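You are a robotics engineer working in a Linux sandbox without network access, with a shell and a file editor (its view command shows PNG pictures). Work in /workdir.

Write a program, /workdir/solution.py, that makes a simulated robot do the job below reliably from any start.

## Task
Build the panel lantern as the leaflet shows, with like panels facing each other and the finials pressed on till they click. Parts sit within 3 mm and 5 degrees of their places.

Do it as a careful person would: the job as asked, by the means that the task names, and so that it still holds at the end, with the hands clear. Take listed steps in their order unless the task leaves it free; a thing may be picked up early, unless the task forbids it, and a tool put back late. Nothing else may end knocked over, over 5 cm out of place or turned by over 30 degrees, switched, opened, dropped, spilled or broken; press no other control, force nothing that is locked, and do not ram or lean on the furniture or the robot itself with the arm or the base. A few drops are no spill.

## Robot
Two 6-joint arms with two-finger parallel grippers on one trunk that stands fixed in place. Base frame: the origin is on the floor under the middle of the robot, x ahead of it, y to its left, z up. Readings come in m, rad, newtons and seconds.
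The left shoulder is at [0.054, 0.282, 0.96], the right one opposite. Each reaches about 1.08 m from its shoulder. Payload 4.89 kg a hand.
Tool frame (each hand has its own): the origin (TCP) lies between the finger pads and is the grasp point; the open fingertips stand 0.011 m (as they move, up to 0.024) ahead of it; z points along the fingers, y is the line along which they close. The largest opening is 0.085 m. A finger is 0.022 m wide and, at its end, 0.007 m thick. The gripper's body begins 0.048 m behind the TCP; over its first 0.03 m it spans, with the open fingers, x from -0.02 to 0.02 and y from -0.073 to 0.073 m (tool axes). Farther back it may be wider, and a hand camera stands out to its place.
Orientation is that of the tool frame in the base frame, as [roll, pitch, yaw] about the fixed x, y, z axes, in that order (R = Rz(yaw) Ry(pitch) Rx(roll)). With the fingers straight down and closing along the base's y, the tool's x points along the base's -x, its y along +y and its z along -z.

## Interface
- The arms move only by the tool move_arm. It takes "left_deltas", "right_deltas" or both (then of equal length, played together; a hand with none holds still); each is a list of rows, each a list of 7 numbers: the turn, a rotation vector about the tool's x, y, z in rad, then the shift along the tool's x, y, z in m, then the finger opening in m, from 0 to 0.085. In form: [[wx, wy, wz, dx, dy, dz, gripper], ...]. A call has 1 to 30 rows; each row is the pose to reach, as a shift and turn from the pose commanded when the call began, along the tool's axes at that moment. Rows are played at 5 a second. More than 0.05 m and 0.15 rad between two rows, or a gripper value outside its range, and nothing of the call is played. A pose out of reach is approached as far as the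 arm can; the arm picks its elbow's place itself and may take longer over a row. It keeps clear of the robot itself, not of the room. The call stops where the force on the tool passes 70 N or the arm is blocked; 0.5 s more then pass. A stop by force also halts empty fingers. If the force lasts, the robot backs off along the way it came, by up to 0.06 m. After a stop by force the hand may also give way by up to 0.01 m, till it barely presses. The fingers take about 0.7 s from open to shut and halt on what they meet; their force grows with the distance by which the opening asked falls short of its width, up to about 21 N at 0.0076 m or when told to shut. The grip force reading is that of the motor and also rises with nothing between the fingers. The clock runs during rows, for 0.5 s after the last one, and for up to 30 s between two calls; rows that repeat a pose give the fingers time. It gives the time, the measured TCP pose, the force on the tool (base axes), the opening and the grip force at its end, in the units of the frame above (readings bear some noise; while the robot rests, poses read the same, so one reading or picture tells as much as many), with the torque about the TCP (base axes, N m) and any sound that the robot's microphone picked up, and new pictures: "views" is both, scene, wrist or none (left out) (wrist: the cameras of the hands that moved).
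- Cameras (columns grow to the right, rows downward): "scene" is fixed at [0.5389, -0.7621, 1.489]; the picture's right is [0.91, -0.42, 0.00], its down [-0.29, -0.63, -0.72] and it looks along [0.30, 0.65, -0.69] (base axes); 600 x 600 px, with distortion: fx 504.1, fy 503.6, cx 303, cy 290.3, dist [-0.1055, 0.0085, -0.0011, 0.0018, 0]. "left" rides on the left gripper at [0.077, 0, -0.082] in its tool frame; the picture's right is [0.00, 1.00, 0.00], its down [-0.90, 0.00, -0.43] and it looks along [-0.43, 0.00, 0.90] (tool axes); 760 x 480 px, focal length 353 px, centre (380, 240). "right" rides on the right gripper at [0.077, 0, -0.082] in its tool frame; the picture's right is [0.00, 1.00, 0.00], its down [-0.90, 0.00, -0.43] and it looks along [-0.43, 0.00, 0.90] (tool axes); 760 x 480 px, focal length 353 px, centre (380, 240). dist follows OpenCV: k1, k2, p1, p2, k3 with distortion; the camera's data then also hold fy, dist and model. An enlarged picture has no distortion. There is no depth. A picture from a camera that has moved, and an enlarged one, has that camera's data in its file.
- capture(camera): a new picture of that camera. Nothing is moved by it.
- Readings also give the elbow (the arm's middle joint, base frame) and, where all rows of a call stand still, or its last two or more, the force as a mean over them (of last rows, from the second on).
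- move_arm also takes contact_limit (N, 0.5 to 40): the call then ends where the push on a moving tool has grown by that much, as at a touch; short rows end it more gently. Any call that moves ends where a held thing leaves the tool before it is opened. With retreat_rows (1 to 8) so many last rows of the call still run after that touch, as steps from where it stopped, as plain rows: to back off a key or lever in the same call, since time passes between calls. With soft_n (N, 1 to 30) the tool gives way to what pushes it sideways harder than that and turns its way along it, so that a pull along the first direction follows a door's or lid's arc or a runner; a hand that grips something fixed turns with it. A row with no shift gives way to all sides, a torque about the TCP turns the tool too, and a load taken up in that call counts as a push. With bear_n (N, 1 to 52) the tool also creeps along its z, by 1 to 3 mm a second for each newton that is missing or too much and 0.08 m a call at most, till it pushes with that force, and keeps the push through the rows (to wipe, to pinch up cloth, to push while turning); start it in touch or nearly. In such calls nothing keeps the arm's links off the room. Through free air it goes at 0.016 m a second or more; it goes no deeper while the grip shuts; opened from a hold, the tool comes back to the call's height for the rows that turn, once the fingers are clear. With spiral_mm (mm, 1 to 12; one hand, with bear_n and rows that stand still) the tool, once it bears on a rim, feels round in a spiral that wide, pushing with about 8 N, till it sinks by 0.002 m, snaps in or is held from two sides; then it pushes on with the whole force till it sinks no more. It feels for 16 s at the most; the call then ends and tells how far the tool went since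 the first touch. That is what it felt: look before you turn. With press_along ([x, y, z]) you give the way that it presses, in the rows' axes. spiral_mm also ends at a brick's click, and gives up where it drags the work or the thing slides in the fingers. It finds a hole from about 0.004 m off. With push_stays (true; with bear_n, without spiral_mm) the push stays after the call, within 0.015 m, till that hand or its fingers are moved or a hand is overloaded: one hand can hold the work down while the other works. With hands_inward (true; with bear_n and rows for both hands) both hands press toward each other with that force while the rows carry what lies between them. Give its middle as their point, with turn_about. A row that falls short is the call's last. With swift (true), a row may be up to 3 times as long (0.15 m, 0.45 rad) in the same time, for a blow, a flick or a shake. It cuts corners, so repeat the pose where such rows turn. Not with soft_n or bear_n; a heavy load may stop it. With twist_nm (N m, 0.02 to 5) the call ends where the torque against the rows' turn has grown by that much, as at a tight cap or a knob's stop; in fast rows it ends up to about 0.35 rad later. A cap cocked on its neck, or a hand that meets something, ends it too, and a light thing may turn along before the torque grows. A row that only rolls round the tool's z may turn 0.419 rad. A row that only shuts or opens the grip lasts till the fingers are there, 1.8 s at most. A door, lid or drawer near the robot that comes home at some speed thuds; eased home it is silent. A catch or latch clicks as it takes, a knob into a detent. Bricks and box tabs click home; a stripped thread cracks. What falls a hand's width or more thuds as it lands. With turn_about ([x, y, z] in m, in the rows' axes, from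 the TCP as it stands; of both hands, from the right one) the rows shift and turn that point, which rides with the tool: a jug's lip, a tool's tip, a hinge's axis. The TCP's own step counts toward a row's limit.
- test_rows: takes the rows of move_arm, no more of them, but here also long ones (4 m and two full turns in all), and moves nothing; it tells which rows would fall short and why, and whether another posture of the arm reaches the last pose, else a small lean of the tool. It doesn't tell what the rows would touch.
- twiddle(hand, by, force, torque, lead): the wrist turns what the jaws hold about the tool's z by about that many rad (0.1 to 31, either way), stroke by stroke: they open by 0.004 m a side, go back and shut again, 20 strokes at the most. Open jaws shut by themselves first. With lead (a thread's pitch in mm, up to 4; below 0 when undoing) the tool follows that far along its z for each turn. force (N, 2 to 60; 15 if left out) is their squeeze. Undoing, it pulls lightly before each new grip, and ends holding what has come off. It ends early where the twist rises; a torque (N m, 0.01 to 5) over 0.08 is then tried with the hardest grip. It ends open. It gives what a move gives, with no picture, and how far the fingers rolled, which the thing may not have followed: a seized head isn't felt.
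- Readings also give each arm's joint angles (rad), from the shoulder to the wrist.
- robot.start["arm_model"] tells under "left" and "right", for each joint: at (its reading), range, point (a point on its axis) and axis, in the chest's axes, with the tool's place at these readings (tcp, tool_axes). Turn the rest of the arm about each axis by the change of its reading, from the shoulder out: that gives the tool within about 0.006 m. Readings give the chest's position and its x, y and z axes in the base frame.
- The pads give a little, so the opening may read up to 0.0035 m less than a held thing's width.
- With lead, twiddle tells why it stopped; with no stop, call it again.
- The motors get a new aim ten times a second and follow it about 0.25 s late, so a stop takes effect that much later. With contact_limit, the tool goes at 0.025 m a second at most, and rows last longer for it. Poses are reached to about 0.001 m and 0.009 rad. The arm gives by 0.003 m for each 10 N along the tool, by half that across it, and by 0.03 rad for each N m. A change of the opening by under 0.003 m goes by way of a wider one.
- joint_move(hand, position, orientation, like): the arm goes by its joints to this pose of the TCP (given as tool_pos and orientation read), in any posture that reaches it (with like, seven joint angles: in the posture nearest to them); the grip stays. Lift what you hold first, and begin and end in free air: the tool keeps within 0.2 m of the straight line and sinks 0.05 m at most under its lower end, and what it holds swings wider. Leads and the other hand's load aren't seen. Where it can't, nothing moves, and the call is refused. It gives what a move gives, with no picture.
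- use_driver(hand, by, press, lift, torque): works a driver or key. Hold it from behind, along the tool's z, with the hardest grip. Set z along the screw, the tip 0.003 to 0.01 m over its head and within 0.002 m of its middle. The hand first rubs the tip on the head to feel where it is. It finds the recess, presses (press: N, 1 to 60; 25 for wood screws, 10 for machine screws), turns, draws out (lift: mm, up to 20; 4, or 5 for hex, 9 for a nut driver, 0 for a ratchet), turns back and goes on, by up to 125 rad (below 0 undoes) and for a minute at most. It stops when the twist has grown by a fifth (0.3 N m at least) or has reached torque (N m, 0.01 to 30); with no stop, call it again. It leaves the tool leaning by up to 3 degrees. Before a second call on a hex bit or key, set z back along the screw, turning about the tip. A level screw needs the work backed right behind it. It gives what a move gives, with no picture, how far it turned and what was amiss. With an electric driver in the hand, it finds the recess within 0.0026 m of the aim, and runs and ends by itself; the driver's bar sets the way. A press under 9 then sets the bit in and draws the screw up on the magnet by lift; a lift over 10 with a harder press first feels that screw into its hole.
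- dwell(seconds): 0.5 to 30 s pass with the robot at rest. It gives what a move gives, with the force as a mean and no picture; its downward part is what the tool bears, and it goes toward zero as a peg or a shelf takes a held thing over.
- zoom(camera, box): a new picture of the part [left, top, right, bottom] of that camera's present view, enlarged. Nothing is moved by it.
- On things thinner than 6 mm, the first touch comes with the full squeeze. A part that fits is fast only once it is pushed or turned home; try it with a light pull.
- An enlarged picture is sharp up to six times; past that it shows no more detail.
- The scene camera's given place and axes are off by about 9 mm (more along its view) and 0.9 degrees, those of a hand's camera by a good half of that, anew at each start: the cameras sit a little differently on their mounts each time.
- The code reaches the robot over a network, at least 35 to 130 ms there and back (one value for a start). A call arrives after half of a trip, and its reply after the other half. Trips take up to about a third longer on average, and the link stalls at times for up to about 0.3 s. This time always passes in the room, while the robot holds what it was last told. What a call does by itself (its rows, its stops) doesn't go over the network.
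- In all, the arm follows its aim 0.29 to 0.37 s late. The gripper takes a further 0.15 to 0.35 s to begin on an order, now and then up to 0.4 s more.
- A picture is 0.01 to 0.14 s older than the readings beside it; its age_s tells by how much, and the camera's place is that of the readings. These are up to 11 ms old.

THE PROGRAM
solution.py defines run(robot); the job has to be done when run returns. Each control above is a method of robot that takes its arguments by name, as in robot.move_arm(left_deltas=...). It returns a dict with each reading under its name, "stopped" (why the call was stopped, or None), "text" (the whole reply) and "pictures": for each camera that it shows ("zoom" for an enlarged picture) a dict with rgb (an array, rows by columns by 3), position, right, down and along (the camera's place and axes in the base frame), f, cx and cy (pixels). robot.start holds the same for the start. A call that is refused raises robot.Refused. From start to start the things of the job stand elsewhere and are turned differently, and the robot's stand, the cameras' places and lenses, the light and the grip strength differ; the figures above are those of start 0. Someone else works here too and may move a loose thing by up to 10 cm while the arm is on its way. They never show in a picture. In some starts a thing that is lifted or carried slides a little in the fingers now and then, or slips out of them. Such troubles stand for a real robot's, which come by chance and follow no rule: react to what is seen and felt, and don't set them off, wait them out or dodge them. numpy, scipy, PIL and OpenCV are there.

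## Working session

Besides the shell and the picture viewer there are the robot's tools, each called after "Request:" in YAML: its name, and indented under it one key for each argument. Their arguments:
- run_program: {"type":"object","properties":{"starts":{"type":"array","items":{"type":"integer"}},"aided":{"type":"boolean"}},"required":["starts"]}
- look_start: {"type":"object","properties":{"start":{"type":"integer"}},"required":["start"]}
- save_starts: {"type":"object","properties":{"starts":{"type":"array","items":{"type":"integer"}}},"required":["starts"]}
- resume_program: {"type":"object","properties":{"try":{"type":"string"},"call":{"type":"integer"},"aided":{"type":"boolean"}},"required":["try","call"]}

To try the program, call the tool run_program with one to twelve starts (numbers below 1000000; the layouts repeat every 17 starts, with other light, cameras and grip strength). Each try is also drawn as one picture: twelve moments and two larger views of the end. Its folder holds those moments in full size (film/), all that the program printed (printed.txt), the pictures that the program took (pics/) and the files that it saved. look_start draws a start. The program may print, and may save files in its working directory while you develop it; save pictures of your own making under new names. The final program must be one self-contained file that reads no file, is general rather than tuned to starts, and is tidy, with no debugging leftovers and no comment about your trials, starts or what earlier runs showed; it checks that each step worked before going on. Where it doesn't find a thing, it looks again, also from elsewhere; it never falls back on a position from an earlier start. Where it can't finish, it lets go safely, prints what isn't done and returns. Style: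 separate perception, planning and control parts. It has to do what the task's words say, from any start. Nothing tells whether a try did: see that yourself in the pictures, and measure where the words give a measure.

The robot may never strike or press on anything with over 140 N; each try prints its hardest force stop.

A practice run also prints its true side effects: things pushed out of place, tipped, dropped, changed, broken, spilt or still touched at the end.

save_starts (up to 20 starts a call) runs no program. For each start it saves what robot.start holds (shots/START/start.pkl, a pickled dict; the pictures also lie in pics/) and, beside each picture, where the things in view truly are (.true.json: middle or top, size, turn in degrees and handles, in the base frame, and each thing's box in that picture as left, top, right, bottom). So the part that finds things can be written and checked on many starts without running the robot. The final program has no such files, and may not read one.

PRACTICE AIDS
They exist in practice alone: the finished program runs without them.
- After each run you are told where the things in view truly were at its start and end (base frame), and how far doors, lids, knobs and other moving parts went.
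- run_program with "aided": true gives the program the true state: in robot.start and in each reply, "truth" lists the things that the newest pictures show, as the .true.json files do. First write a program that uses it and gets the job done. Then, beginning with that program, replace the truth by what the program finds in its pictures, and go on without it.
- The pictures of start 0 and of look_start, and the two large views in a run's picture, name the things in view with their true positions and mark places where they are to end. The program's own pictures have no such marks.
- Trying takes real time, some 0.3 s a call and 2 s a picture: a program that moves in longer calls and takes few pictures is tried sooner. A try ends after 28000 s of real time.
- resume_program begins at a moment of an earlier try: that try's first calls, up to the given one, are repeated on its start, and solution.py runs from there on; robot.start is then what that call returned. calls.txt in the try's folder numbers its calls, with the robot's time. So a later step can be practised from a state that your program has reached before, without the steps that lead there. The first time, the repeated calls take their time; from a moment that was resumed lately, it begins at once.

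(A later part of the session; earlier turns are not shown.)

```bash
cd /workdir/work; cat src/e1_grasps.py src/e2_paths.py
```

```text
# ======================================================================================
# Planning: where the parts belong, and how to take them there
# ======================================================================================

BUILD_ORDER = [(CANDLE, 0), (CHIMNEY, 0), *((POST, k) for k in range(4)), (BLUE_PANEL, 0), (BLUE_PANEL, 1),
               (RED_PANEL, 2), (RED_PANEL, 3), (CROWN, 0), (DIFFUSER, 0), *((FINIAL, k) for k in range(4))]
SLOTS = ((0, 1), (2, 3), (0, 2), (1, 3))  # the pairs of posts between which the panels go
PANELS = (BLUE_PANEL, RED_PANEL)
CROWN_LEVEL = SHOULDER - TENON


def drawn_seat(shape, number):
    """A part's place in the frame of the base."""
    posts = np.multiply(QUADRANTS, PITCH)
    if shape in PANELS:
        a, b = posts[list(SLOTS[number])]
        return shift(*(a + b) / 2) @ turn(UP, 90 * (a[0] == b[0]))
    return {POST: shift(*posts[number], -TENON), CROWN: shift(z=CROWN_LEVEL),
            DIFFUSER: shift(z=CROWN_LEVEL + CROWN_HEIGHT - PLUG_HEIGHT),
            FINIAL: shift(*posts[number], CROWN_LEVEL + CROWN_HEIGHT)}.get(shape, np.eye(4))


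def spanning(frame_near, drawn, measured):
    """The frame, shifted and turned on the level, that lays the drawn points best on the measured ones."""
    a, b = (points[:, :2] - points[:, :2].mean(0) for points in (drawn, apply(np.linalg.inv(frame_near), measured)))
    turned = frame_near @ turn(UP, np.degrees(np.arctan2(np.sum(a[:, 0] * b[:, 1] - a[:, 1] * b[:, 0]), np.sum(a * b))))
    return moved(turned, (measured - apply(turned, drawn)).mean(0) * [1, 1, 0])


class Spot:
    """A plain place where a part may be set down."""

    supports, posts, aside = (), (), 0

    def __init__(self, shape, home, depth=0.008):
        self.shape, self.home, self.depth, self.hover = shape, home, depth, depth + SLIDE + 0.01

    @property
    def mouth(self):
        """The part's pose when it begins to go in."""
        return moved(self.home, self.depth * UP)

    @property
    def points(self):
        """The region where the part meets its place, to be looked at."""
        own = corners(self.shape.boxes)
        low, high = own.min(0) - 0.008, own.max(0) + 0.008
        return apply(self.mouth, corners(block((low[0], high[0]), (low[1], high[1]), (0.001, 0.025))))

    def track(self, drop=0.0, lean=0.0):
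        """The part's poses on its way in: to be measured, hovering, entering, engaged and to be let go.
        At the end of the arm's reach a panel leans toward the robot, and its posts give way with it."""
        home, mouth = self.home, self.mouth
        axis = EX * np.sign(home[0, 1])
        entering, leaning = mouth @ turn(axis, 2.6 * lean), home @ turn(axis, lean) @ np.linalg.inv(home)
        hovering = moved(entering, (self.hover - self.depth) * UP)
        return np.array([moved(hovering, self.aside), hovering, entering,
                         leaning @ moved(mouth, -min(0.03, 0.7 * self.depth) * UP), leaning @ moved(home, drop * UP)])

    def holds(self, part):
        """Whether the part sits here. It cannot be too low, so that is put down to the pictures."""
        offset = part.middle - Part(self.shape, self.home).middle
        offset[2] = max(offset[2] - 0.0007, 0)
        tilt = angle_between(part.pose[:3, 2], self.home[:3, 2])
        return np.linalg.norm(offset) < 0.0027 and (tilt < 4.2 or (self.shape is CHIMNEY and tilt > 175.8))


class Seat(Spot):
    """A part's place on the lantern, as given by the parts that are there already."""

    def __init__(self, scene, shape, number):
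        self.scene, self.shape, self.number = scene, shape, number
        self.depth, self.hover = HANDLING[shape].depth, HANDLING[shape].hover
        posts = {CROWN: range(4), FINIAL: [number]}.get(shape, SLOTS[number] if shape in PANELS else [])
        self.posts = [scene.built[POST, k] for k in posts]
        self.supports = [scene.built[CROWN, 0] if shape in (DIFFUSER, FINIAL) else scene.base, *self.posts]
        self.drawn_posts = np.array([drawn_seat(POST, k)[:3, 3] for k in posts])
        if shape in PANELS:
            self.aside = 0.022 * unit(scene.base.pose[:3, 3] - self.home[:3, 3])

    @property
    def tops(self):
        return np.array([apply(post.pose, POST_HEIGHT * UP) for post in self.posts])

    @property
    def home(self):
        """The part's pose when it is in."""
        frame_below = self.supports[0].pose @ np.linalg.inv(drawn_seat(self.supports[0].shape, 0))
        home = frame_below @ drawn_seat(self.shape, self.number)
        return moved(home, (self.tops[0] - home[:3, 3]) * [1, 1, 0]) if self.shape is FINIAL else home

    @property
    def mouth(self):
        """Posts have some play, so it is their pins or the tops of their grooves that count."""
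        if len(self.posts) < 2:
            return super().mouth
        meeting = self.tops
        if self.shape in PANELS:
            grooves = [post.pose @ POST.turns @ (0.007, 0, SHOULDER, 1) for post in self.posts]
            meeting = np.array([min(ends[:, :3], key=lambda end: np.linalg.norm(end - meeting.mean(0))) for ends in grooves])
        below = spanning(self.scene.base.pose, self.drawn_posts, meeting)
        return moved(below @ drawn_seat(self.shape, self.number), self.depth * UP)


@dataclass
class Handling:
    width: float  # of the part between the pads
    depth: float  # by which it sinks into its place
    hover: float  # height over its place at which it is measured
    grips: np.ndarray  # tool poses in the part's frame
    costs: np.ndarray
    styles: tuple  # how far above its place it may be let go and how it may lean, the gentlest first

    @property
    def opening(self):
        return min(self.width + 0.018, WIDE_OPEN)


def handling(shape, width, depth, hover, tilts, floors, overshoots=(0.009,), spots=(np.eye(4),), styles=((0, 0),)):
    """All grips that lean by one of the tilts, with the pads' lowest corner at one of the floors and
    their tips so far past one of the spots. What comes earlier in each list is preferred."""
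    found, breadth = [], np.ptp(corners(shape.boxes)[:, 0])
    for tilt, roll, *options in itertools.product(tilts, (0, 180), *map(enumerate, (floors, overshoots, spots))):
        ranks, (floor, overshoot, spot) = zip(*options)
        height = floor + overshoot * np.cos(np.radians(tilt)) + FINGER_WIDTH / 2 * np.sin(np.radians(tilt))
        grip = spot @ shift(z=height) @ turn(EY, -tilt) @ FINGERS_DOWN @ turn(UP, roll)
        cost = np.dot(ranks, (0.3, 0.4, 0)) + 1.3 * abs(spot[0, 3]) / breadth + ((tilt - 30) / 55) ** 2
        found.append((grip @ shift(z=overshoot - fingertips(width)), cost))
    grips, costs = map(np.array, zip(*found))
    free = clearance(carried(hand_boxes(width + 0.004), grips), shape.boxes) > 0.002
    return Handling(width, depth, hover, grips[free], costs[free], styles)


HANDLING = {
    CANDLE: handling(CANDLE, 0.038, RING_HEIGHT, 0.033, range(0, 91, 15), [0.0095]),
    CHIMNEY: handling(CHIMNEY, 0.0508, RING_HEIGHT, 0.067, range(0, 91, 15), [0.035]),
    POST: handling(POST, 0.018, TENON, 0.045, (25, 40, 55, 70, 80, 90), (0.1, 0.075), (0.009, 0.004)),
    CROWN: handling(CROWN, 0.033, POST_HEIGHT - SHOULDER, 0.046, range(0, 61, 15), [-0.004], [0],
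                    [shift(y=-0.0586), shift(y=0.0586)]),
    DIFFUSER: handling(DIFFUSER, 0.018, PLUG_HEIGHT, 0.033, range(0, 61, 15), [0.012],
                       spots=[turn(UP, heading) for heading in range(0, 90, 15)]),
    FINIAL: handling(FINIAL, 0.02, 0.012, 0.034, (22, *range(0, 136, 15)), [0.003], (0.009, 0.006, 0.003),
                     [shift(), shift(0.005)]),
    **{panel: handling(panel, PANEL_THICKNESS, CROWN_LEVEL, 0.149, (0, 15, 30, 45, 55, 65, 71, 76),
                       PANEL_HEIGHT - np.array([0.036, 0.026, 0.018, 0.011]),
                       spots=[shift(x) for x in (0, -0.015, -0.028)],
                       styles=((0, 0), (0.012, 0), (0.024, 0), (0.024, 1.5), (0.032, 2.5), (0.06, 3.5)))
       for panel in PANELS}}
LEAST_REACH = 0.004


def withdrawn(poses, share=1.0):
    """The tool poses drawn back and up in the plane of the pads, from where the hand comes to a part."""
    closing = poses[..., :3, 1]
    return moved(poses, 0.06 * share * unit(unit(UP - closing * closing[..., 2:]) - poses[..., :3, 2]))


def reach_cost(slack):
    return np.where(slack > LEAST_REACH, 2 * ramp(slack, 0.06, 0) ** 2, np.inf)


def station_costs(side, shape, shut, obstacles):
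    """The cost of each track of tool poses, at whose last pose a part is taken or left."""
    how = HANDLING[shape]
    opened = np.stack([withdrawn(shut[:, -1], share) for share in (0, 0.4, 1)], 1)
    costs = reach_cost(joints_for(side, np.concatenate([shut, opened], 1))[1].min(1))
    for stations, opening in ((opened, how.opening), (shut, how.width)):
        for fingers, least, ample in ((True, 0.0008, 0.005), (False, 0.003, 0.014)):
            live = np.isfinite(costs)
            stack = stations[live].reshape(-1, 4, 4)
            bulk = carried(finger_boxes(opening), stack) if fingers else arm_boxes(side, stack, hand_boxes(opening))
            gaps = clearance(bulk, obstacles, ample).reshape(-1, stations.shape[1]).min(1)
            costs[live] += np.where(gaps > least, (0.3 if fingers else 0.7) * ramp(gaps, ample, least), np.inf)
    return costs


def best_turns(side, shape, track, turns, grips, obstacles):
    """For each grip, which of a part's equivalent turns suits the arm best on this track, and its cost."""
    tools = track @ turns[:, None] @ grips[:, None, None]
    costs = station_costs(side, shape, tools.reshape(-1, *track.shape), obstacles).reshape(tools.shape[:2])
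    costs += 0.05 * abs(joints_for(side, tools[:, :, -1])[0] - joints_for(side, HOMES[side])[0]).sum(-1)
    return turns[costs.argmin(1)], costs.min(1)


def free_height(part, obstacles):
    """How far a part has to go straight up to be free."""
    heights = np.array([0.015, 0.02, 0.03, 0.045, 0.06, 0.09, 0.12, 0.135, 0.15, 0.16])
    lifted = carried(part.shape.boxes, moved(np.tile(part.pose, (len(heights), 1, 1)), np.outer(heights, UP)))
    return min(heights[clearance(lifted, obstacles) > 0.006], default=heights[-1])


@dataclass
class Transfer:
    cost: float
    side: str
    part: Part
    grip: np.ndarray  # the tool's pose in the part's frame, after the part's turn at either end
    pick_turn: np.ndarray
    lift: float
    place: Spot = None
    place_turn: np.ndarray = None
    style: tuple = (0, 0)

    @property
    def pick(self):
        return self.part.pose @ self.pick_turn @ self.grip

    @property
    def lifted(self):
        return moved(self.pick, self.lift * UP)

    @property
    def track(self):
        return self.place.track(*self.style) @ self.place_turn

    def resembles(self, other):
        return self.side == other.side and distance_between(self.grip, other.grip) < 0.03


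def plan_picks(part, obstacles):
    """The ways in which the arms can take the part."""
    how, height = HANDLING[part.shape], free_height(part, obstacles) + SLIDE
    track, picks = np.array([moved(part.pose, share * height * UP) for share in (1, 0.25, 0)]), []
    for side in SIDES:
        turns, costs = best_turns(side, part.shape, track, part.shape.turns, how.grips, obstacles)
        picks += [Transfer(cost, side, part, grip, pick_turn, height)
                  for cost, grip, pick_turn in zip(costs + how.costs, how.grips, turns) if np.isfinite(cost)]
    return picks


def plan_transfers(picks, place, obstacles):
    """The picks by which a part can also be taken to this place, the best first."""
    shape, transfers = place.shape, []
    upright = shape.turns[shape.turns[:, 2, 2] > 0]
    for style in HANDLING[shape].styles:
        toll = np.dot(style, (80, 0.5))
        for side in SIDES:
            bound = min((transfer.cost for transfer in transfers), default=np.inf)
            chosen = [pick for pick in picks if pick.side == side and pick.cost + toll < bound + 1]
            if chosen:
                grips = np.array([pick.grip for pick in chosen])
                turns, costs = best_turns(side, shape, place.track(*style), upright, grips, obstacles)
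                transfers += [replace(pick, cost=pick.cost + cost + toll, place=place, place_turn=place_turn, style=style)
                              for pick, place_turn, cost in zip(chosen, turns, costs) if np.isfinite(cost)]
    return sorted(transfers, key=lambda transfer: transfer.cost)


def finished_lantern(scene):
    return join(*(carried(shape.boxes, scene.base.pose @ drawn_seat(shape, k)) for shape, k in BUILD_ORDER))


def free_spots(scene, part):
    """Places for the part on the board in front of the base: the most open ones upright, then as it lies."""
    floor = scene.floor(*np.reshape(np.meshgrid((-0.165, -0.135), np.arange(-0.33, 0.09, 0.03)), (2, -1)))
    floor = floor[np.linalg.norm(floor - part.middle, axis=1) > 0.05]
    for axes in (scene.site[:3, :3], part.pose[:3, :3]):
        there = Part(part.shape, frame(axes=axes))
        poses = moved(np.tile(there.pose, (len(floor), 1, 1)), floor - (*there.middle[:2], corners(there.boxes)[:, 2].min()))
        room = clearance(carried(part.shape.boxes, poses), scene.things(part), 0.04)
        yield from (Spot(part.shape, poses[k]) for k in np.argsort(0.1 * abs(floor[:, 1]) - room)[:3] if room[k] > 0.012)


# ======================================================================================
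# Planning: ways through the air, and places to look from
# ======================================================================================

HOMES = {side: shift(0.46, 0.45 * sign, 1.12) @ FINGERS_DOWN for side, sign in SIDES.items()}
TRAVEL_MARGIN = 0.018
EXITS = ((0.04, 0), (0.08, 0.015), (0.13, 0.01), (0.13, 0.05), (0.2, 0.08), (0.06, 0.08), (0.16, 0.2))
DETOURS = ((0.15, 0.05), (0.25, 0.1), (0.3, 0.25))


def distance_between(a, b):
    """A length for the way between poses, in which turns count as they do for the hand's body."""
    cosine = (np.sum(a[..., :3, :3] * b[..., :3, :3], axis=(-1, -2)) - 1) / 2
    return np.linalg.norm((a - b)[..., :3, 3], axis=-1) + 0.15 * np.arccos(np.clip(cosine, -1, 1))


def swing(side, start, goal, shares):
    """The tool poses at these shares of an even move of the joints."""
    first, last = joints_for(side, np.array([start, goal]))[0]
    return posture(side, first + np.outer(shares, last - first))[0]


def swing_rows(side, start, goal):
    """The poses of a move of the joints that starts and ends gently and keeps the limits of a row."""
    for count in itertools.count(2):
        speeds = np.minimum(3, np.minimum(np.arange(count) + 1, count - np.arange(count)))
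        poses = swing(side, start, goal, np.r_[0, np.cumsum(speeds) / speeds.sum()])
        steps = np.linalg.norm(difference(poses[:-1], poses[1:]).reshape(-1, 2, 3), axis=2)
        if (steps.max(0) < (0.046, 0.14)).all():
            return [*poses[1:-1], goal]


def raised(side, pose, steps):
    """Those poses in reach that lie above this one and toward the shoulder, by pairs of lengths."""
    back = unit((SHOULDER_POINT * [1, SIDES[side], 1] - pose[:3, 3]) * [1, 1, 0])
    vias = [moved(pose, up * UP + far * back) for up, far in steps]
    return [via for via in vias if joints_for(side, via)[1] > LEAST_REACH]


def plan_route(side, start, goal, hand, load, obstacles):
    """The poses through which the arm swings to the goal, or None."""
    ends = np.array([start, goal])
    end_gaps = clearance(arm_boxes(side, ends, hand, load), obstacles)

    def passable(a, b):
        poses = swing(side, a, b, np.linspace(0, 1, 2 + int(distance_between(a, b) / 0.015)))
        allowed = np.minimum(end_gaps, 0.8 * end_gaps) - 0.0015 + 0.1 * distance_between(ends, poses[:, None])
        gaps = clearance(arm_boxes(side, poses, hand, load), obstacles, TRAVEL_MARGIN)
        return (gaps >= np.minimum(allowed.min(1), TRAVEL_MARGIN)).all()

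    def exits(pose):
        vias = raised(side, pose, EXITS) + raised(side, pose @ shift(z=-0.1), [(0, 0)])
        return [pose] + [via for via in vias if passable(pose, via)]

    def stops(*poses):
        return [pose for pose in poses if pose is not start and pose is not goal] + [goal]

    if joints_for(side, goal)[1] < LEAST_REACH / 2:
        return None
    if passable(start, goal):
        return [goal]
    outs, intos = exits(start), exits(goal)
    pairs = sorted(itertools.product(outs, intos), key=lambda pair: distance_between(
        np.array([start, *pair]), np.array([*pair, goal])).sum())
    for out, into in pairs:
        if passable(out, into):
            return stops(out, into)
    for middle in swing(side, start, goal, [0.5, 0.3, 0.7]):
        for via in raised(side, middle, DETOURS):
            out = next((pose for pose in outs if passable(pose, via)), None)
            into = None if out is None else next((pose for pose in intos if passable(via, pose)), None)
            if into is not None:
                return stops(out, via, into)
    return None


def has_route(transfer, obstacles):
    shape = transfer.part.shape
    hand, load = whole_hand(HANDLING[shape].width), carried(shape.boxes, np.linalg.inv(transfer.grip))
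    return bool(plan_route(transfer.side, transfer.lifted, transfer.track[0] @ transfer.grip, hand, load, obstacles))


SIGHT = CAMERA_MOUNT[:3, :3] @ unit(np.array([0, -0.13, 1]))  # a line of sight that the fingers leave free
LOOK_TURNS = np.array([turn(UP, heading) @ turn(EY, -tilt) @ FINGERS_DOWN @ turn(UP, roll)
                       for heading in range(-120, 121, 20) for tilt in (-15, 5, 22, 40, 55, 70)
                       for roll in (0, -50, 50, -95, 95, -140, 140)])


def plan_views(side, now, points, distance, earlier, obstacles, blockers, steepness):
    """Tool poses from which the camera sees the points, the best first. They are about that far off,
    at least that steep, and across the earlier lines of sight."""
    hand = whole_hand(WIDE_OPEN)
    ranges = np.repeat([distance, 1.35 * distance], len(LOOK_TURNS))
    turns = np.tile(LOOK_TURNS, (2, 1, 1))
    sights = turns[:, :3, :3] @ SIGHT
    eyes = points.mean(0) - ranges[:, None] * sights
    poses = moved(turns, eyes - turns[:, :3, :3] @ CAMERA_MOUNT[:3, 3])
    joints, slack = joints_for(side, poses)
    costs = reach_cost(slack - 0.01) / 2 + ranges / distance + 0.1 * abs(joints - joints_for(side, now)[0]).sum(1)
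    costs[-sights[:, 2] < steepness] = np.inf
    for sight in earlier:
        costs += 2.5 * (sights @ sight) ** 4
    best = np.argsort(costs)[:min(250, np.isfinite(costs).sum())]
    best = best[clearance(arm_boxes(side, poses[best], hand), obstacles, 0.022) > 0.02]
    for k in best:
        local = apply(np.linalg.inv(poses[k] @ CAMERA_MOUNT), points)
        outside = (abs(local[:, :2]) > local[:, 2:] * (1.0, 0.64)).any(1)
        costs[k] += 4 * np.mean(outside | hidden(eyes[k], points, join(blockers, carried(hand, poses[k]))))
    return poses[best[np.argsort(costs[best])]]


class Search:
    """Chooses where to try a part next, from where it has been tried in vain."""

    def __init__(self, spread=0.001, play=0.0006):
        self.play = play
        self.places = np.random.default_rng(0).standard_t(4, (400, 3)) * [spread, spread, 0]
        self.weights = np.ones(len(self.places))
        self.offset = np.zeros(3)

    def rule_out(self, offset):
        self.weights *= 1 - 0.9 * np.exp(-np.sum((self.places - offset)[:, :2] ** 2, 1) / self.play ** 2 / 2)
        nearness = np.exp(-np.sum((self.places - self.places[:, None]) ** 2, 2) / self.play ** 2 / 2)
        self.offset = self.places[np.argmax(nearness @ self.weights)]
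```

```bash
cd /workdir/work; cat src/f1_arm.py src/f2_hands.py
```

```text
# ======================================================================================
# Control: one arm
# ======================================================================================

class Mishap(Exception):
    """Something did not go as planned."""


class Arm:
    """An arm with its gripper and camera. Poses are given in the frame that both arms share."""

    def __init__(self, robot, side):
        self.robot, self.side, self.camera = robot, side, Camera()
        self.opening = WIDE_OPEN
        self.load = self.grip = None  # the part in the fingers, and the tool's pose in the part's frame
        self.grasped_at = None  # the tool's pose when it took the load
        self.clicked = False  # whether a catch was heard to take, and not to give way since
        self.note(robot.start)
        self.commanded = self.reading  # rows count from this pose, which no reading tells exactly
        self.plain_picture = robot.start['pictures'][side]

    def call(self, control, **arguments):
        try:
            return control(**arguments)
        except self.robot.Refused as refusal:
            raise Mishap(f'the robot refused: {refusal}') from refusal

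    def note(self, reply):
        position, angles, force, self.width = (
            reply[f'{self.side}_{name}'] for name in ('tool_pos', 'orientation', 'wrist_force', 'gripper_width'))
        self.reading = frame(position, Rotation.from_euler('xyz', angles).as_matrix())
        self.force = np.linalg.norm(force)
        for sound in re.findall(r'snap|click|pop', ' '.join(re.findall(r'heard.*', reply['text']))):
            self.clicked = sound != 'pop'

    @property
    def pose(self):
        return self.camera.offset @ self.reading

    @property
    def aim(self):
        return self.camera.offset @ self.commanded

    @property
    def eye(self):
        return (self.pose @ CAMERA_MOUNT)[:3, 3]

    @property
    def hand(self):
        return whole_hand(np.clip(self.width, 0, WIDE_OPEN))

    @property
    def load_boxes(self):
        return carried(self.load.shape.boxes, np.linalg.inv(self.grip)) if self.load else join()

    def bulk(self, *poses):
        """The arm's boxes where it is, and at these poses."""
        return join(*arm_boxes(self.side, np.array([self.pose, *poses]), self.hand))

    def play(self, poses, **options):
        """Runs through the poses, a row each. Returns whether the robot went all the way."""
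        path = np.linalg.solve(self.camera.offset, np.array([self.aim, *poses, poses[-1]]))
        length, stopped = distance_between(path[:-1], path[1:]).sum(), None
        while len(path) > 1 and not stopped:
            steps = difference(path[0], path[1:31])
            count = 1 + np.cumprod(np.linalg.norm(np.diff(steps[:, 3:], axis=0), axis=1) < 0.148).sum()
            rows = np.c_[steps[:, 3:], steps[:, :3], np.full(len(steps), self.opening)][:count]
            reply = self.call(self.robot.move_arm, **{f'{self.side}_deltas': rows.tolist()}, views='none', **options)
            self.note(reply)
            self.commanded, stopped = path[count], reply['stopped']
            if stopped:
                way = np.array([pose for a, b in zip(path, path[1:count + 1]) for pose in (a, *between(a, b, 0.0002))])
                self.commanded = way[np.argmin(distance_between(way, self.reading))]
            path = path[count:]
        self.follow_reading(length, 'measured one' in (stopped or ''))
        self.follow_load()
        return not stopped

    def follow_reading(self, length, anew):
        """After a free move the reading scatters about the commanded pose, and so tells a little of it."""
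        miss = np.clip(difference(self.commanded, self.reading), -0.003, 0.003)
        if anew or (self.force < 2 and distance_between(self.commanded, self.reading) > 0.011):
            self.commanded = self.reading
        elif self.force < 2 and length > 0.002:
            self.commanded = self.commanded @ displacement(miss * np.repeat([0.4, 0.25 * (length > 0.1)], 3))

    def follow_load(self):
        part = self.load
        if part:
            part.pose = self.pose @ np.linalg.inv(self.grip)
            if self.width < 0.5 * HANDLING[part.shape].width:
                self.load = None
                raise Mishap(f'the {part.shape.name} slipped out of the fingers')

    def move(self, goal, step=0.02, **options):
        return self.play(between(self.aim, goal, step), **options)

    def swing_through(self, route):
        """Returns whether the arm got there. One that is held up goes back the way it came."""
        stops = [self.aim, *route]
        poses = [self.aim, *(pose for a, b in zip(stops, stops[1:]) for pose in (*swing_rows(self.side, a, b), b))]
        if self.play(poses[1:-1]) and distance_between(self.pose, route[-1]) < 0.02:
            return True
        way_back = poses[max(np.argmin(distance_between(np.array(poses), self.pose)) - 1, 0)::-1]
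        self.play(between(self.aim, way_back[0], 0.02) + way_back[1:])
        return False

    def set_fingers(self, opening):
        if opening != self.opening:
            self.opening = opening
            self.play([self.aim])

    def grasp(self, part, grip, planned):
        """Shuts the fingers. They centre the part; in their own plane the hand's miss stays in the grip."""
        self.set_fingers(0.0)
        width = HANDLING[part.shape].width
        if not max(width - 0.005, 0.5 * width) < self.width < width + 0.005:
            raise Mishap(f'the fingers closed to {1000 * self.width:.0f} mm on the {part.shape.name}')
        self.load, self.grasped_at, self.clicked = part, self.pose, False
        self.grip = grip @ displacement(difference(planned, self.pose) * [1, 0, 1, 0, 1, 0])

    def let_go(self, opening):
        """Opens the fingers and draws the hand back."""
        self.load = None
        self.set_fingers(opening)
        self.move(withdrawn(self.aim), 0.008)

    def lower(self, force, *legs):
        """Takes the load along the legs, each a pose and the length of the steps to it, until it meets
        so much force. Returns its height over the last pose."""
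        poses = [self.aim]
        for pose, step in legs:
            poses += between(poses[-1], pose @ self.grip, step)
        self.play(poses[1:], contact_limit=force)
        return (self.load.pose - legs[-1][0])[2, 3]

    def rise(self, track):
        """Raises the load along its track, to the first pose of that."""
        above = [pose for pose in track[:0:-1] if pose[2, 3] > self.load.pose[2, 3] + 0.002]
        stops = [self.aim, *(pose @ self.grip for pose in (*above, track[0]))]
        self.play([pose for a, b in zip(stops, stops[1:]) for pose in between(a, b, 0.006)])

    def look(self, points, robot_boxes):
        """A view that is enlarged round the points; all that the camera sees if there are none."""
        plain = self.plain_picture
        size = np.array(plain['rgb'].shape[1::-1])
        low, share = np.zeros(2), 1.0
        if points is not None:
            local = apply(np.linalg.inv(self.pose @ CAMERA_MOUNT @ self.camera.error), points)
            pixels = (plain['cx'], plain['cy']) + plain['f'] * local[:, :2] / np.maximum(local[:, 2:], 0.01)
            pixels = np.clip(pixels, 0, size)
            share = np.clip(((np.ptp(pixels, axis=0) + 50) / size).max(), 0.2, 1)
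            low = np.clip((pixels.min(0) + pixels.max(0) - share * size) / 2, 0, (1 - share) * size)
        reply = self.call(self.robot.zoom, camera=self.side, box=[round(v) for v in (*low, *(low + share * size))])
        return View(reply['pictures']['zoom'], self.camera, robot_boxes)


# ======================================================================================
# Control: both arms in the scene
# ======================================================================================

ARM_MARGIN = 0.015  # extra room that is kept between the arms
ENTRY_FORCE, SEATING_FORCE, CLICK_FORCES = 2, 5, (3, 6, 12)  # newtons
MEASURES, PLUNGES = 5, 7  # how often a load is measured at its place, and tried after each time


class Hands:
    """Moving about, looking, taking and setting down."""

    def __init__(self, robot, scene):
        self.scene = scene
        self.arms = {side: Arm(robot, side) for side in SIDES}

    def other(self, arm):
        return next(other for other in self.arms.values() if other is not arm)

    def nearer(self, point):
        return self.arms['left' if point[1] > 0 else 'right']

    def look(self, arm, points=None):
        return arm.look(points, join(arm.bulk(), self.other(arm).bulk()))

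    def both_views(self, points):
        return [self.look(arm, points) for arm in self.arms.values()]

    def route(self, arm, goal, beyond=()):
        """A way to the goal, if there is one and the other arm leaves it and the poses beyond it free."""
        other = grown(self.other(arm).bulk(), ARM_MARGIN)
        if clearance(arm_boxes(arm.side, np.array([goal, *beyond]), arm.hand, arm.load_boxes), other).min() < 0.005:
            return None
        obstacles = join(self.scene.obstacles(arm.load), other)
        return plan_route(arm.side, arm.aim, goal, arm.hand, arm.load_boxes, obstacles)

    def park(self, arm):
        """Takes an arm out of the way. Returns whether it has moved there."""
        route = distance_between(arm.pose, HOMES[arm.side]) > 0.02 and self.route(arm, HOMES[arm.side])
        return bool(route) and arm.swing_through(route)

    def travel(self, arm, goal, beyond=(), opening=None):
        """Takes the arm to the goal; the other one makes room if need be. Returns whether it got there."""
        if opening is not None and opening < arm.opening:
            arm.set_fingers(opening)
        route = self.route(arm, goal, beyond)
        if not route and not self.other(arm).load and self.park(self.other(arm)):
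            route = self.route(arm, goal, beyond)
        if not (route and arm.swing_through(route)):
            return False
        arm.set_fingers(arm.opening if opening is None else opening)
        return True

    def face(self, arm, points, distance, earlier=(), subject=None, ahead=(), steepness=0.35):
        """Takes the arm to a place with a good view of the points, across the earlier lines of sight and
        clear of the poses that the other arm has ahead of it. Returns whether it found one."""
        other = self.other(arm)
        obstacles = join(self.scene.obstacles(), grown(other.bulk(*ahead), ARM_MARGIN))
        blockers = join(self.scene.things(subject), other.bulk())
        poses = plan_views(arm.side, arm.aim, points, distance, earlier, obstacles, blockers, steepness)
        return any(self.travel(arm, pose, opening=WIDE_OPEN) for pose in poses[:5])

    def views_of(self, points, distance, count, subject=None, steepness=0.6, enlarged=True):
        """Views of the points from so many sides."""
        middle, views = points.mean(0), []
        for _ in range(count):
            earlier = [unit(middle - view.eye) for view in views]
            for arm in (self.nearer(middle), self.other(self.nearer(middle))):
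                if self.face(arm, points, distance, earlier, subject, steepness=steepness):
                    views.append(self.look(arm, points if enlarged else None))
                    break
        return views

    def pick(self, transfer):
        """Takes the part and lifts it free."""
        arm, part = self.arms[transfer.side], transfer.part
        beyond = [transfer.pick, transfer.lifted]
        if not self.travel(arm, withdrawn(transfer.pick), beyond, HANDLING[part.shape].opening):
            raise Mishap(f'there is no way to the {part.shape.name}')
        found = refit(part, [self.look(arm, part.points)], self.scene, (0.0007, 0.0007, 0.0003), 0.5)
        if found.count > 25 and found.score < 0.3:
            raise Mishap(f'the {part.shape.name} is not where it was')
        goal, near = transfer.pick, withdrawn(transfer.pick, 0.6)
        arrived = arm.play([*between(arm.aim, near, 0.005), *between(near, goal, 0.004)], contact_limit=4)
        if not arrived and distance_between(arm.pose, goal) > 0.003:
            raise Mishap(f'the hand met something on its way to the {part.shape.name}')
        arm.grasp(part, transfer.grip, goal)
        if not arm.move(moved(arm.aim, transfer.lift * UP), 0.004, contact_limit=10):
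            raise Mishap(f'the {part.shape.name} does not come free')

    def measure(self, arm, place):
        """Finds the load in the fingers, and what it is to be set on, in the same two pictures.
        The load may have slid between the pads, downward as the hand is now or as it was at the grasp."""
        part = arm.load
        views = self.both_views(np.vstack([part.points, place.points]))
        refit_supports(place.supports, views, self.scene)
        now, then = (arm.pose[:3, :3] @ unit(pose[2, :3] * [-1, 0, -1]) for pose in (arm.pose, arm.grasped_at))
        ways = [now, then] if angle_between(now, then) > 20 else [now]
        slides = [length * way for way in ways for length in (0.002, 0.01, 0.018, 0.026)]
        refit(part, views, self.scene, (0.0013, 0.0005, 0.0013), (0.7, 1.5, 1), arm.pose, 0.35, slides)
        arm.grip = np.linalg.solve(part.pose, arm.pose)

    def insert(self, transfer):
        """Carries the load to its place and feels it in, until it is as deep as it has to be."""
        arm, place, part = self.arms[transfer.side], transfer.place, transfer.part
        helper, tools = self.other(arm), transfer.track @ arm.grip
        ahead = [*tools, withdrawn(tools[-1])]
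        if not self.travel(arm, tools[0], ahead):
            raise Mishap(f'there is no way to the place of the {part.shape.name}')
        points = np.vstack([place.points, *[part.middle] * 4])
        sights = [UP, part.pose[:3, 0]] if part.shape in PANELS else [unit(points.mean(0) - arm.eye)]
        for _ in range(MEASURES):
            self.face(helper, points, 0.22, sights, part, ahead)
            sights.append(unit(points.mean(0) - helper.eye))
            self.measure(arm, place)
            if joints_for(arm.side, transfer.track @ arm.grip)[1].min() < 0:
                raise Mishap(f'the {part.shape.name} has slid so that its place is out of reach')
            for pose in transfer.track[:2]:
                arm.move(pose @ arm.grip)
            if self.feel_in(arm, transfer) and self.send_home(arm, transfer):
                return
            arm.rise(transfer.track)
        raise Mishap(f'the {part.shape.name} does not go in')

    def feel_in(self, arm, transfer):
        """Lowers the load lightly, at one point after another round the mouth, until it engages.
        Gives up at once where it meets something too high up: then it is not where it was measured."""
        search = Search()
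        for _ in range(PLUNGES):
            _, _, mouth, engaged, _ = moved(transfer.track, search.offset)
            arm.lower(ENTRY_FORCE, (moved(mouth, 0.003 * UP), 0.003), (moved(mouth, -0.003 * UP), 0.001))
            tried = (arm.load.pose - mouth)[:3, 3] + search.offset
            if tried[2] > 0.004:
                break
            if tried[2] < -0.002 and arm.lower(ENTRY_FORCE + 1, (engaged, 0.0015)) < 0.0015:
                return True
            search.rule_out(tried)
            arm.rise([moved(mouth, max(0.003, tried[2] + 0.003) * UP), mouth, engaged])
        return False

    def send_home(self, arm, transfer):
        """Takes an engaged load down the rest of its way. Returns whether it got there."""
        place, part = transfer.place, arm.load
        if part.shape in PANELS and place.posts:
            span = np.linalg.norm(np.subtract(*place.tops))
            self.measure(arm, place)
            if np.linalg.norm(np.subtract(*place.tops)) > span + 0.002:
                return False  # it has missed a groove and pushes the posts apart
        *_, engaged, end = transfer.track
        end = moved(end, (part.pose - engaged)[:3, 3] * [1, 1, 0] * (part.shape not in PANELS))
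        if transfer.style[0]:
            return arm.lower(SEATING_FORCE, (end, 0.004)) < 0.004
        if (part.pose - end)[2, 3] > 0.008 and arm.lower(SEATING_FORCE, (moved(end, 0.004 * UP), 0.004)) > 0.004:
            return False
        if part.shape is FINIAL and place.posts:
            for force in CLICK_FORCES:
                if not arm.clicked:
                    arm.lower(force, (moved(end, -0.001 * (1 + force) * UP), 0.001))
            return arm.clicked
        arm.lower(ENTRY_FORCE + 1, (moved(end, -0.004 * UP), 0.001))
        return (part.pose - end)[2, 3] < max(0.004, 0.07 * place.depth)

    def put_back(self, transfer, origin):
        """Takes the load back to where it came from; failing that, lowers it until it rests on something."""
        arm = self.arms[transfer.side]
        place = Spot(transfer.part.shape, origin, max(transfer.lift - SLIDE - 0.01, 0.008))
        try:
            self.insert(replace(transfer, place=place, place_turn=np.eye(4), style=(0, 0)))
        except Mishap:
            if arm.load:
                arm.lower(ENTRY_FORCE, (moved(arm.load.pose, -0.25 * UP), 0.004))
```

```bash
cd /workdir/work; cat src/g_job.py dev.py rec.py lg.sh ed.py build.py
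```

```text
# ======================================================================================
# The job
# ======================================================================================

LOOSE_PARTS = {DIFFUSER: 1, CHIMNEY: 1, CANDLE: 1, FINIAL: 4}  # large ones first: they hide small ones
OVERVIEWS = ((0.68, 0.27, 1.17), (0.6, 0.2, 1.3), (0.75, 0.4, 1.25))  # places of the left camera
CALIBRATION_VIEWS = ((-10, 0, 0.3), (35, 22, 0.27), (-30, 30, 0.4), (-75, 8, 0.29), (10, 35, 0.33), (-45, 5, 0.36))
TABLE_PATCHES = [(x, y) for x in (-0.15, 0.12) for y in (-0.42, -0.14, 0.14, 0.42)]
TRIES = 6


class Job:
    def __init__(self, robot):
        self.scene = Scene(shift(0.9, 0, 0.78))
        self.scene.unexplored = block((0.55, 1.5), (-1, 1), (0.5, 0.96))
        self.hands = Hands(robot, self.scene)
        self.failures = []  # the transfers that went wrong in the present step

    def survey(self):
        """Finds the board, calibrates the cameras on it and finds all parts."""
        scene, views = self.scene, self.find_board()
        scene.unexplored = carried(join(block((-0.3, 0.3), (-0.7, 0.7), (TABLE_LEVEL, 0.065)),
                                        block((0.2, 0.5), (-0.5, 0.5), (TABLE_LEVEL, 0.26))), scene.site)
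        rack = [Part(shape, scene.site @ rest) for shape, rests in ((POST, POST_RESTS), (RED_PANEL, PANEL_RESTS)) for rest in rests]
        scene.parts += rack
        for plan in (CALIBRATION_VIEWS[:4], CALIBRATION_VIEWS[4:]):
            views += self.calibration_views(plan)
            poses = calibrate(views, scene.site, carried(join(*(part.boxes for part in rack)), np.linalg.inv(scene.site)))
            if poses:
                break
        else:
            raise Mishap('the base is not seen well enough')
        scene.site = scene.base.pose = poses[BASE]
        scene.parts = [scene.base, Part(CROWN, poses[CROWN]), *(Part(POST, scene.site @ rest) for rest in POST_RESTS)]
        scene.parts += [Part(shape, scene.site @ rest) for shape, rest in zip(rack_colours(views, scene), PANEL_RESTS)]
        scene.parts += filter(None, [find_leaflet(views, scene)])
        for shape, count in LOOSE_PARTS.items():
            find_parts(shape, count, spots(shape, views, scene)[:count + 2], views, scene)
        for shape, count in LOOSE_PARTS.items():
            self.search(shape, count, scene.site[:3, 3], views)
        scene.unexplored = join()

    def find_board(self):
        axes = turn(EY, 8) @ FINGERS_DOWN
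        views = []
        for x, y, z in OVERVIEWS:
            for side, arm in self.hands.arms.items():
                pose = moved(axes, (x, SIDES[side] * y - 0.05, z) - apply(axes, CAMERA_MOUNT[:3, 3]))
                if self.hands.travel(arm, pose):
                    views.append(self.hands.look(arm))
                    arm.camera.balance(views[-1].rgb)
            site = find_board(views[-2:])
            if site is not None:
                self.scene.site = self.scene.base.pose = site
                return views[-2:]
        raise Mishap('the board is not to be seen')

    def calibration_views(self, plan):
        views = []
        for side, arm in self.hands.arms.items():
            self.hands.park(self.hands.other(arm))
            for heading, tilt, distance in plan:
                axes = turn(UP, SIDES[side] * heading) @ turn(EY, -tilt) @ FINGERS_DOWN
                pose = moved(axes, apply(self.scene.site, -0.04 * EY) - apply(axes @ CAMERA_MOUNT, distance * UP))
                if self.hands.travel(arm, pose):
                    views.append(self.hands.look(arm))
        return views

    def search(self, shape, count, near, views=()):
        """Looks over the table, from `near` outward, until so many loose parts of this shape are known."""
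        scene, views, tried = self.scene, list(views), [np.full(3, np.inf)]
        patches = sorted(scene.floor(*np.transpose(TABLE_PATCHES)), key=lambda patch: np.linalg.norm(patch - near))
        for patch in [None] * bool(views) + [np.r_[near[:2], patches[0][2]]] * (not views) + patches:
            if len(scene.loose(shape)) >= count:
                break
            if patch is not None:
                views += self.hands.views_of(corners(box(patch, (0.2, 0.24, 0.02))), 0.32, 2, enlarged=False, steepness=0.75)
            for spot in spots(shape, views, scene)[:count + 1]:
                if len(scene.loose(shape)) < count and np.linalg.norm(tried - spot, axis=1).min() > 0.015:
                    tried.append(spot)
                    find_parts(shape, 1, [spot], self.close_views(shape, spot), scene)

    def close_views(self, shape, spot, subject=None):
        size = 1.3 * max(BULK[shape][1], shape.height)
        return self.hands.views_of(corners(box(spot + size / 2 * UP, np.full(3, size))), 0.2, 2, subject)

    def inspect(self, part):
        """Takes a close look at a part. Returns whether it is there."""
        scene = self.scene
        floor = scene.floor(*apply(np.linalg.inv(scene.site), part.middle)[:2])
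        if part.shape in BULK and part.points[:, 2].min() < floor[2] + 0.015:
            found = identify(part.shape, floor, self.close_views(part.shape, floor, part), scene.things(part))
            part.pose = found.pose if found.score > SURE else part.pose
            return found.score > SURE
        views = self.hands.views_of(part.points, 0.25, 2, part)
        heights = np.outer((0, 0.008, 0.016, 0.024, 0.032), UP)
        return refit(part, views, scene, 0.0012, 1.5, least=0.45, shifts=heights).score > 0.45

    def locate(self, part, poses):
        """Looks for a part at these poses, and returns whether it is at one of them. If it isn't, it is
        struck from the scene and searched for on the table."""
        near = part.middle
        for pose in poses:
            part.pose = pose
            if self.inspect(part):
                return True
        self.scene.parts.remove(part)
        if part.shape in BULK:
            self.search(part.shape, len(self.scene.loose(part.shape)) + 1, near)
        return False

    def sits(self, part, place, views):
        """Whether the part is in its place. Where the views do not show that, a closer look decides."""
        expected = part.pose
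        found = refit(part, views, self.scene, 0.001, 1.2, least=0.4, shifts=np.outer((0, 0.007), UP))
        return (found.score > 0.4 and place.holds(part)) or (self.locate(part, [expected]) and place.holds(part))

    def plan(self, part, places):
        """The best transfer to the first of the places that allows one. Grips that have failed count less."""
        obstacles = self.scene.obstacles(part)
        picks = plan_picks(part, obstacles)
        for pick in picks:
            pick.cost += 0.7 * sum(map(pick.resembles, self.failures))
        transfers = (transfer for place in places for transfer in plan_transfers(picks, place, obstacles)[:6])
        return next((transfer for transfer in transfers if has_route(transfer, obstacles)), None)

    def choose(self, seat):
        """The loose part that is best taken to the seat. One that is nearly in it comes first."""
        def distance(part):
            return np.linalg.norm(part.middle - Part(seat.shape, seat.home).middle)

        parts = sorted(self.scene.loose(seat.shape), key=distance)
        if len(parts) == 1 or distance(parts[0]) < 0.05:
            return parts[0]
        transfers = [transfer for part in parts if (transfer := self.plan(part, [seat]))]
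        return min(transfers, key=lambda t: t.cost + distance(t.part)).part if transfers else parts[0]

    def carry_out(self, transfer):
        """Moves a part to its place, and returns whether it sits there. After a mishap the hand is left
        empty and clear, and the part is looked for."""
        hands, part, place = self.hands, transfer.part, transfer.place
        arm, opening = hands.arms[transfer.side], HANDLING[part.shape].opening
        origin, home = part.pose @ transfer.pick_turn, place.home @ transfer.place_turn
        try:
            hands.pick(transfer)
            hands.insert(transfer)
        except Mishap:
            self.failures.append(transfer)
            if arm.load:
                hands.put_back(transfer, origin)
            arm.let_go(opening)
            self.locate(part, [pose for pose in (origin, home) if np.hypot(*(pose - part.pose)[:2, 3]) < 0.04])
            raise
        arm.let_go(opening)
        if part.shape is FINIAL and place.posts and not arm.clicked:
            raise Mishap('the finial has come loose again')
        part.pose, views = home, hands.both_views(part.points)
        refit_supports(place.supports[:1], views, self.scene)
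        return self.sits(part, place, views)

    def set_aside(self, part):
        transfer = self.plan(part, free_spots(self.scene, part))
        if transfer:
            self.carry_out(transfer)
        return transfer is not None

    def clear_the_way(self):
        """Fetches the finials that the finished lantern would put out of reach."""
        for part in self.scene.loose(FINIAL):
            picks = plan_picks(part, join(self.scene.obstacles(part), finished_lantern(self.scene)))
            if min((pick.cost for pick in picks), default=np.inf) > 2.5 and self.locate(part, [part.pose]):
                self.set_aside(part)

    def install(self, shape, number):
        """Makes one try at a step of the leaflet, or at what has to be done before it."""
        scene, seat = self.scene, Seat(self.scene, shape, number)
        if not scene.loose(shape) and shape in BULK:
            self.search(shape, 1, scene.site[:3, 3])
        if not scene.loose(shape):
            raise Mishap(f'no {shape.name} is to be found')
        part = self.choose(seat)
        if shape in BULK and not self.locate(part, [part.pose]):
            raise Mishap(f'the {shape.name} is not where it was')
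        if shape is FINIAL or not seat.holds(part):
            transfer = self.plan(part, [seat])
            if not transfer:
                self.make_room(part)
                raise Mishap(f'the {shape.name} cannot be taken straight to its place')
            if not self.carry_out(transfer):
                raise Mishap(f'the {shape.name} does not sit in its place')
        scene.built[shape, number] = part

    def make_room(self, part):
        """Sets a part aside, or else the nearest loose part that can be."""
        def distance(other):
            return np.linalg.norm(other.middle - part.middle)

        others = {part, *(other for shape in LOOSE_PARTS for other in self.scene.loose(shape))}
        for other in sorted(others, key=distance):
            if distance(other) < 0.15 and self.set_aside(other):
                return

    def review(self):
        """Looks over the top of the lantern, and takes back the steps whose parts have been put out of place."""
        scene, crown = self.scene, self.scene.built[CROWN, 0]
        views = self.hands.views_of(np.vstack([crown.points, crown.points + 0.025 * UP]), 0.24, 2, crown)
        refit_supports([crown], views, scene)
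        for step, part in list(scene.built.items()):
            if part.shape in (DIFFUSER, FINIAL):
                del scene.built[step]
                if self.sits(part, Seat(scene, *step), views):
                    scene.built[step] = part

    def assemble(self):
        """Takes the steps that are not done yet, in their order."""
        for shape, number in BUILD_ORDER:
            self.failures = []
            for _ in range(TRIES):
                try:
                    if (shape, number) not in self.scene.built:
                        self.install(shape, number)
                    break
                except Mishap as mishap:
                    print(f'Trying again: {mishap}.')
            else:
                raise Mishap(f'the {shape.name} could not be fitted')

    def build(self):
        self.survey()
        with contextlib.suppress(Mishap):
            self.clear_the_way()
        for _ in range(2):
            if len(self.scene.built) < len(BUILD_ORDER):
                self.assemble()
                self.review()


def run(robot):
    job = Job(robot)
    try:
        job.build()
    except Mishap as mishap:
        print(f'Giving up: {mishap}.')
    for arm in job.hands.arms.values():
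        with contextlib.suppress(Mishap):
            job.hands.park(arm)
    missing = [shape.name for shape, number in BUILD_ORDER if (shape, number) not in job.scene.built]
    print(f'Not done: {", ".join(missing)}.' if missing else 'The lantern is built.')
# ---- development wrapper (not part of the final program) ----
import pickle as _pk, time as _tm, traceback as _tb, os as _os, resource as _rs
np.set_printoptions(suppress=True,precision=1,linewidth=220)
_L=open('log.txt','w',buffering=1); _D={'views':[],'fits':[],'truth':[]}; _S={'t':0,'depth':0,'n':0,'job':None,'truth':[],'tag':''}
def _log(*a): print('%6.1f'%_S['t'],' '*_S['depth'],*a,file=_L)
def _rel(p):
    j=_S['job']; return (np.asarray(p)-(j.scene.site[:3,3] if j else 0))*1000
class _Robot:
    def __init__(s,r): s.r=r; s.start=r.start; s.Refused=r.Refused
    def move_arm(s,**k):
        r=s.r.move_arm(**k); _S['t']=r['t']; _S['n']+=1; _S['last']=(k,r); return r
    def zoom(s,**k):
        r=s.r.zoom(**k); _S['n']+=1; _S['truth']=r.get('truth') or []; _D['truth'].append(_S['truth']); return r
_play=Arm.play
def _p(self,poses,**o):
    try: return _play(self,poses,**o)
    finally:
        k,r=_S['last']; d=difference(poses[-1],self.pose)
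        _log('#%d'%_S['n'],self.side[0],'%d rows'%len(poses),_rel(self.pose[:3,3]),'e',(self.pose-poses[-1])[:3,3]*1000,'%.2f'%np.degrees(np.linalg.norm(d[3:])),'F',np.array(r[self.side+'_wrist_force']),'w%.1f'%(self.width*1000),'sl%.0f'%(1000*joints_for(self.side,self.pose)[1]),o or '',('load',_rel(self.load.pose[:3,3])) if self.load else '',(r['stopped'] or '').replace('the force on the tool changed by as much as was asked','touch')[:160],*[l for l in r['text'].split('\n') if not l.startswith(('left','right','chest','t:','stopped'))])
Arm.play=_p
_look=Arm.look
def _lk(self,points,rb):
    v=_look(self,points,rb); v.id=len(_D['views']); _os.makedirs('v',exist_ok=True); cv2.imwrite('v/%03d.png'%v.id,v.rgb[:,:,::-1],[cv2.IMWRITE_PNG_COMPRESSION,1])
    _D['views'].append(dict(side=self.side,given_pose=v.given_pose,focal=v.focal,centre=v.centre,robot_boxes=v.robot_boxes,tag=_S['tag'],t=_S['t']))
    _log('view',v.id,self.side[0],'f%.0f'%v.focal,'eye',_rel(v.eye)); return v
Arm.look=_lk
_fit=fit
def fit(shape,guess,views,obstacles,metres,degrees,pivot=None):
    f=_fit(shape,guess,views,obstacles,metres,degrees,pivot)
    who=_tb.extract_stack(limit=3); who=who[-2].name if who[-2].name!='refit' else who[-3].name
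    if who not in('calibrate','identify'):
        a,b=Part(shape,guess),Part(shape,f.pose); tr=_near(b)
        _log('fit',len(_D['fits']),shape.name,[v.id for v in views],'%.2f/%d'%(f.score,f.count),'mid',_rel(b.middle),'d0',(f.pose-guess)[:3,3]*1000,'dR',np.degrees(guess[:3,:3]@difference(guess,f.pose)[3:]),'tilt%.1f'%angle_between(f.pose[:3,2],UP),tr)
    _D['fits'].append(dict(shape=shape.name,guess=guess,views=[v.id for v in views],obstacles=obstacles.astype(np.float32),metres=metres,degrees=degrees,pivot=pivot,pose=f.pose,score=f.score,who=who,tag=_S['tag']))
    return f
def _near(b):
    T=[t for t in _S['truth'] if b.shape.name.split()[-1] in t['name']]
    if not T: return ''
    t=min(T,key=lambda t:np.linalg.norm(t['centre']-b.middle)); return 'TRUE-fit %s t%s'%((t['centre']-b.middle)*1000,t.get('tilt'))
def _desc(x):
    if isinstance(x,Part): return '%s@%s t%.0f'%(x.shape.name,_rel(x.middle).round(),angle_between(x.pose[:3,2],UP))
    if isinstance(x,Shape): return x.name
    if isinstance(x,Arm): return x.side
    if isinstance(x,Transfer): return '%s %s t%.0f%s c%.1f %s'%(_desc(x.part),x.side,angle_between(x.grip[:3,2],-UP),'^' if x.grip[2,0]>0.01 else '',x.cost,x.style)
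    if isinstance(x,Search): return str(x.offset*1000)
    if isinstance(x,Fit): return 'Fit %.2f %s'%(x.score,None if x.pose is None else _rel(x.pose[:3,3]))
    if isinstance(x,(bool,int,float,np.bool_)): return str(x)
    if isinstance(x,list) and x and isinstance(x[0],Part): return ', '.join(map(_desc,x))
    return ''
def _wrap(f,name):
    def g(*a,**k):
        if name=='install': _S['tag']='%s%d'%(a[1].name,a[2])
        _log('>',name,*filter(None,map(_desc,a))); _S['depth']+=1
        try: r=f(*a,**k)
        except Exception as e: _S['depth']-=1; _log('!',name,repr(e)); raise
        _S['depth']-=1
        if _desc(r): _log('<',name,_desc(r))
        return r
    return g
for _c,_ns in ((Job,'survey search inspect sits carry_out set_aside clear_the_way install review'),(Hands,'park pick measure insert feel_in send_home put_back')):
    for _n in _ns.split():
        if hasattr(_c,_n): setattr(_c,_n,_wrap(getattr(_c,_n),_n))
_ro=Search.rule_out
def _r(s,o): _log('ruled out',o*1000); _ro(s,o)
Search.rule_out=_r
identify=_wrap(identify,'identify'); find_parts=_wrap(find_parts,'find_parts')
_init=Job.__init__
def _ji(s,r): _S['job']=s; _init(s,r)
Job.__init__=_ji
_run=run
def run(robot):
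    try: _run(_Robot(robot))
    except Exception: _log(_tb.format_exc()); print(_tb.format_exc()[-600:])
    finally:
        j=_S['job']; _D['cams']={k:(a.camera.gain,a.camera.error,a.camera.offset) for k,a in j.hands.arms.items()}; _D['site']=j.scene.site
        _D['parts']=[(p.shape.name,p.pose) for p in j.scene.parts]
        _pk.dump(_D,open('dev.pkl','wb')); m='t %.0f s, cpu %.0f s, %d views, %d calls, %d MB'%(_S['t'],_tm.process_time(),len(_D['views']),_S['n'],_rs.getrusage(0).ru_maxrss/1024); _log(m); print(m)
import pickle,cv2,numpy as np,glob
import sol as S, viz
from mont import mont
np.set_printoptions(precision=1,suppress=True,linewidth=200)
SH={s.name:s for s in (S.BASE,S.CROWN,S.POST,S.LEAFLET,S.CANDLE,S.CHIMNEY,S.DIFFUSER,S.FINIAL,S.BLUE_PANEL,S.RED_PANEL)}
class Rec:
    def __init__(s,name):
        s.name=name; s.dir='/workdir/runs/'+name; s.D=pickle.load(open(s.dir+'/dev.pkl','rb')); s.cams={}
        for k,(g,e,o) in s.D['cams'].items():
            c=S.Camera(); c.gain,c.error,c.offset=g,e,o; s.cams[k]=c
        s.fits=s.D['fits']; s.site=s.D['site']
    def view(s,i):
        d=s.D['views'][i]; v=S.View.__new__(S.View); v.rgb=np.ascontiguousarray(cv2.imread(f'{s.dir}/v/{i:03d}.png')[:,:,::-1])
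        v.camera=s.cams[d['side']]; v.robot_boxes=d['robot_boxes']; v.given_pose=d['given_pose']; v.focal=d['focal']; v.centre=d['centre']; v.id=i; v.side=d['side']; return v
    def args(s,k):
        f=s.fits[k]; return SH[f['shape']],f['guess'],[s.view(i) for i in f['views']],f['obstacles'].astype(float),f['metres'],f['degrees'],f['pivot']
    def truth(s,k,pose=None):
        f=s.fits[k]; p=S.Part(SH[f['shape']],f['pose'] if pose is None else pose)
        T=[t for i in f['views'] for t in s.D['truth'][i] if f['shape'].split()[-1] in t['name']]
        if not T: return None,None
        t=min(T,key=lambda t:np.linalg.norm(t['centre']-p.middle)); return (t['centre']-p.middle)*1000,t
    def show(s,k,pose=None,full=True,size=420):
        sh,g,views,ob,*_=s.args(k); pose=s.fits[k]['pose'] if pose is None else pose; ims=[]
        for v in views:
            if full:
                im=viz.image(v); viz.support(im,v,sh,pose,ob)
            else: im=viz.panel(v,[S.Part(sh,pose)],ob,size)
            cv2.putText(im,f'{s.name} f{k} v{v.id}',(5,15),0,0.5,(0,0,255),1); ims.append(im)
        return ims
def runs(pat): return [Rec(d.split('/')[-1]) for d in sorted(glob.glob('/workdir/runs/'+pat)) if glob.glob(d+'/dev.pkl')]
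#!/bin/bash
# lg.sh run from-regex to-regex|count
f=/workdir/runs/$1/log.txt
n=$(grep -n -m${4:-1} -- "$2" $f | tail -1 | cut -d: -f1)
tail -n +$n $f | head -${3:-60} | sed "s/{'contact_limit': /L/; s/('load', array(/ld/; s/the force on the tool changed.*push on/touch/; s/the force on the tool changed[^.]*/touch/; s/; the commanded pose now.*//; s/stopped in row/row/; s/ (\(left\|right\) hand)//; s/  */ /g; s/\[ /[/g" | cut -c1-${W:-170}
def sub(path, old, new):
    path='/workdir/work/src/'+path; s=open(path).read(); assert s.count(old)==1,(path,old[:60],s.count(old)); open(path,'w').write(s.replace(old,new))
def cut(path, start, end, new):
    path='/workdir/work/src/'+path; s=open(path).read(); i=s.index(start); j=s.index(end,i) if end else len(s); open(path,'w').write(s[:i]+new+s[j:])
import glob,sys
src=''.join(open(f).read() for f in sorted(glob.glob('/workdir/work/src/[a-y]*.py'))).rstrip()+'\n'
open('/workdir/work/sol.py','w').write(src)
if len(sys.argv)>1:
    for extra in sys.argv[2:]: src+='\n\n'+open(extra).read()
    open('/workdir/solution.py','w').write(src)
```

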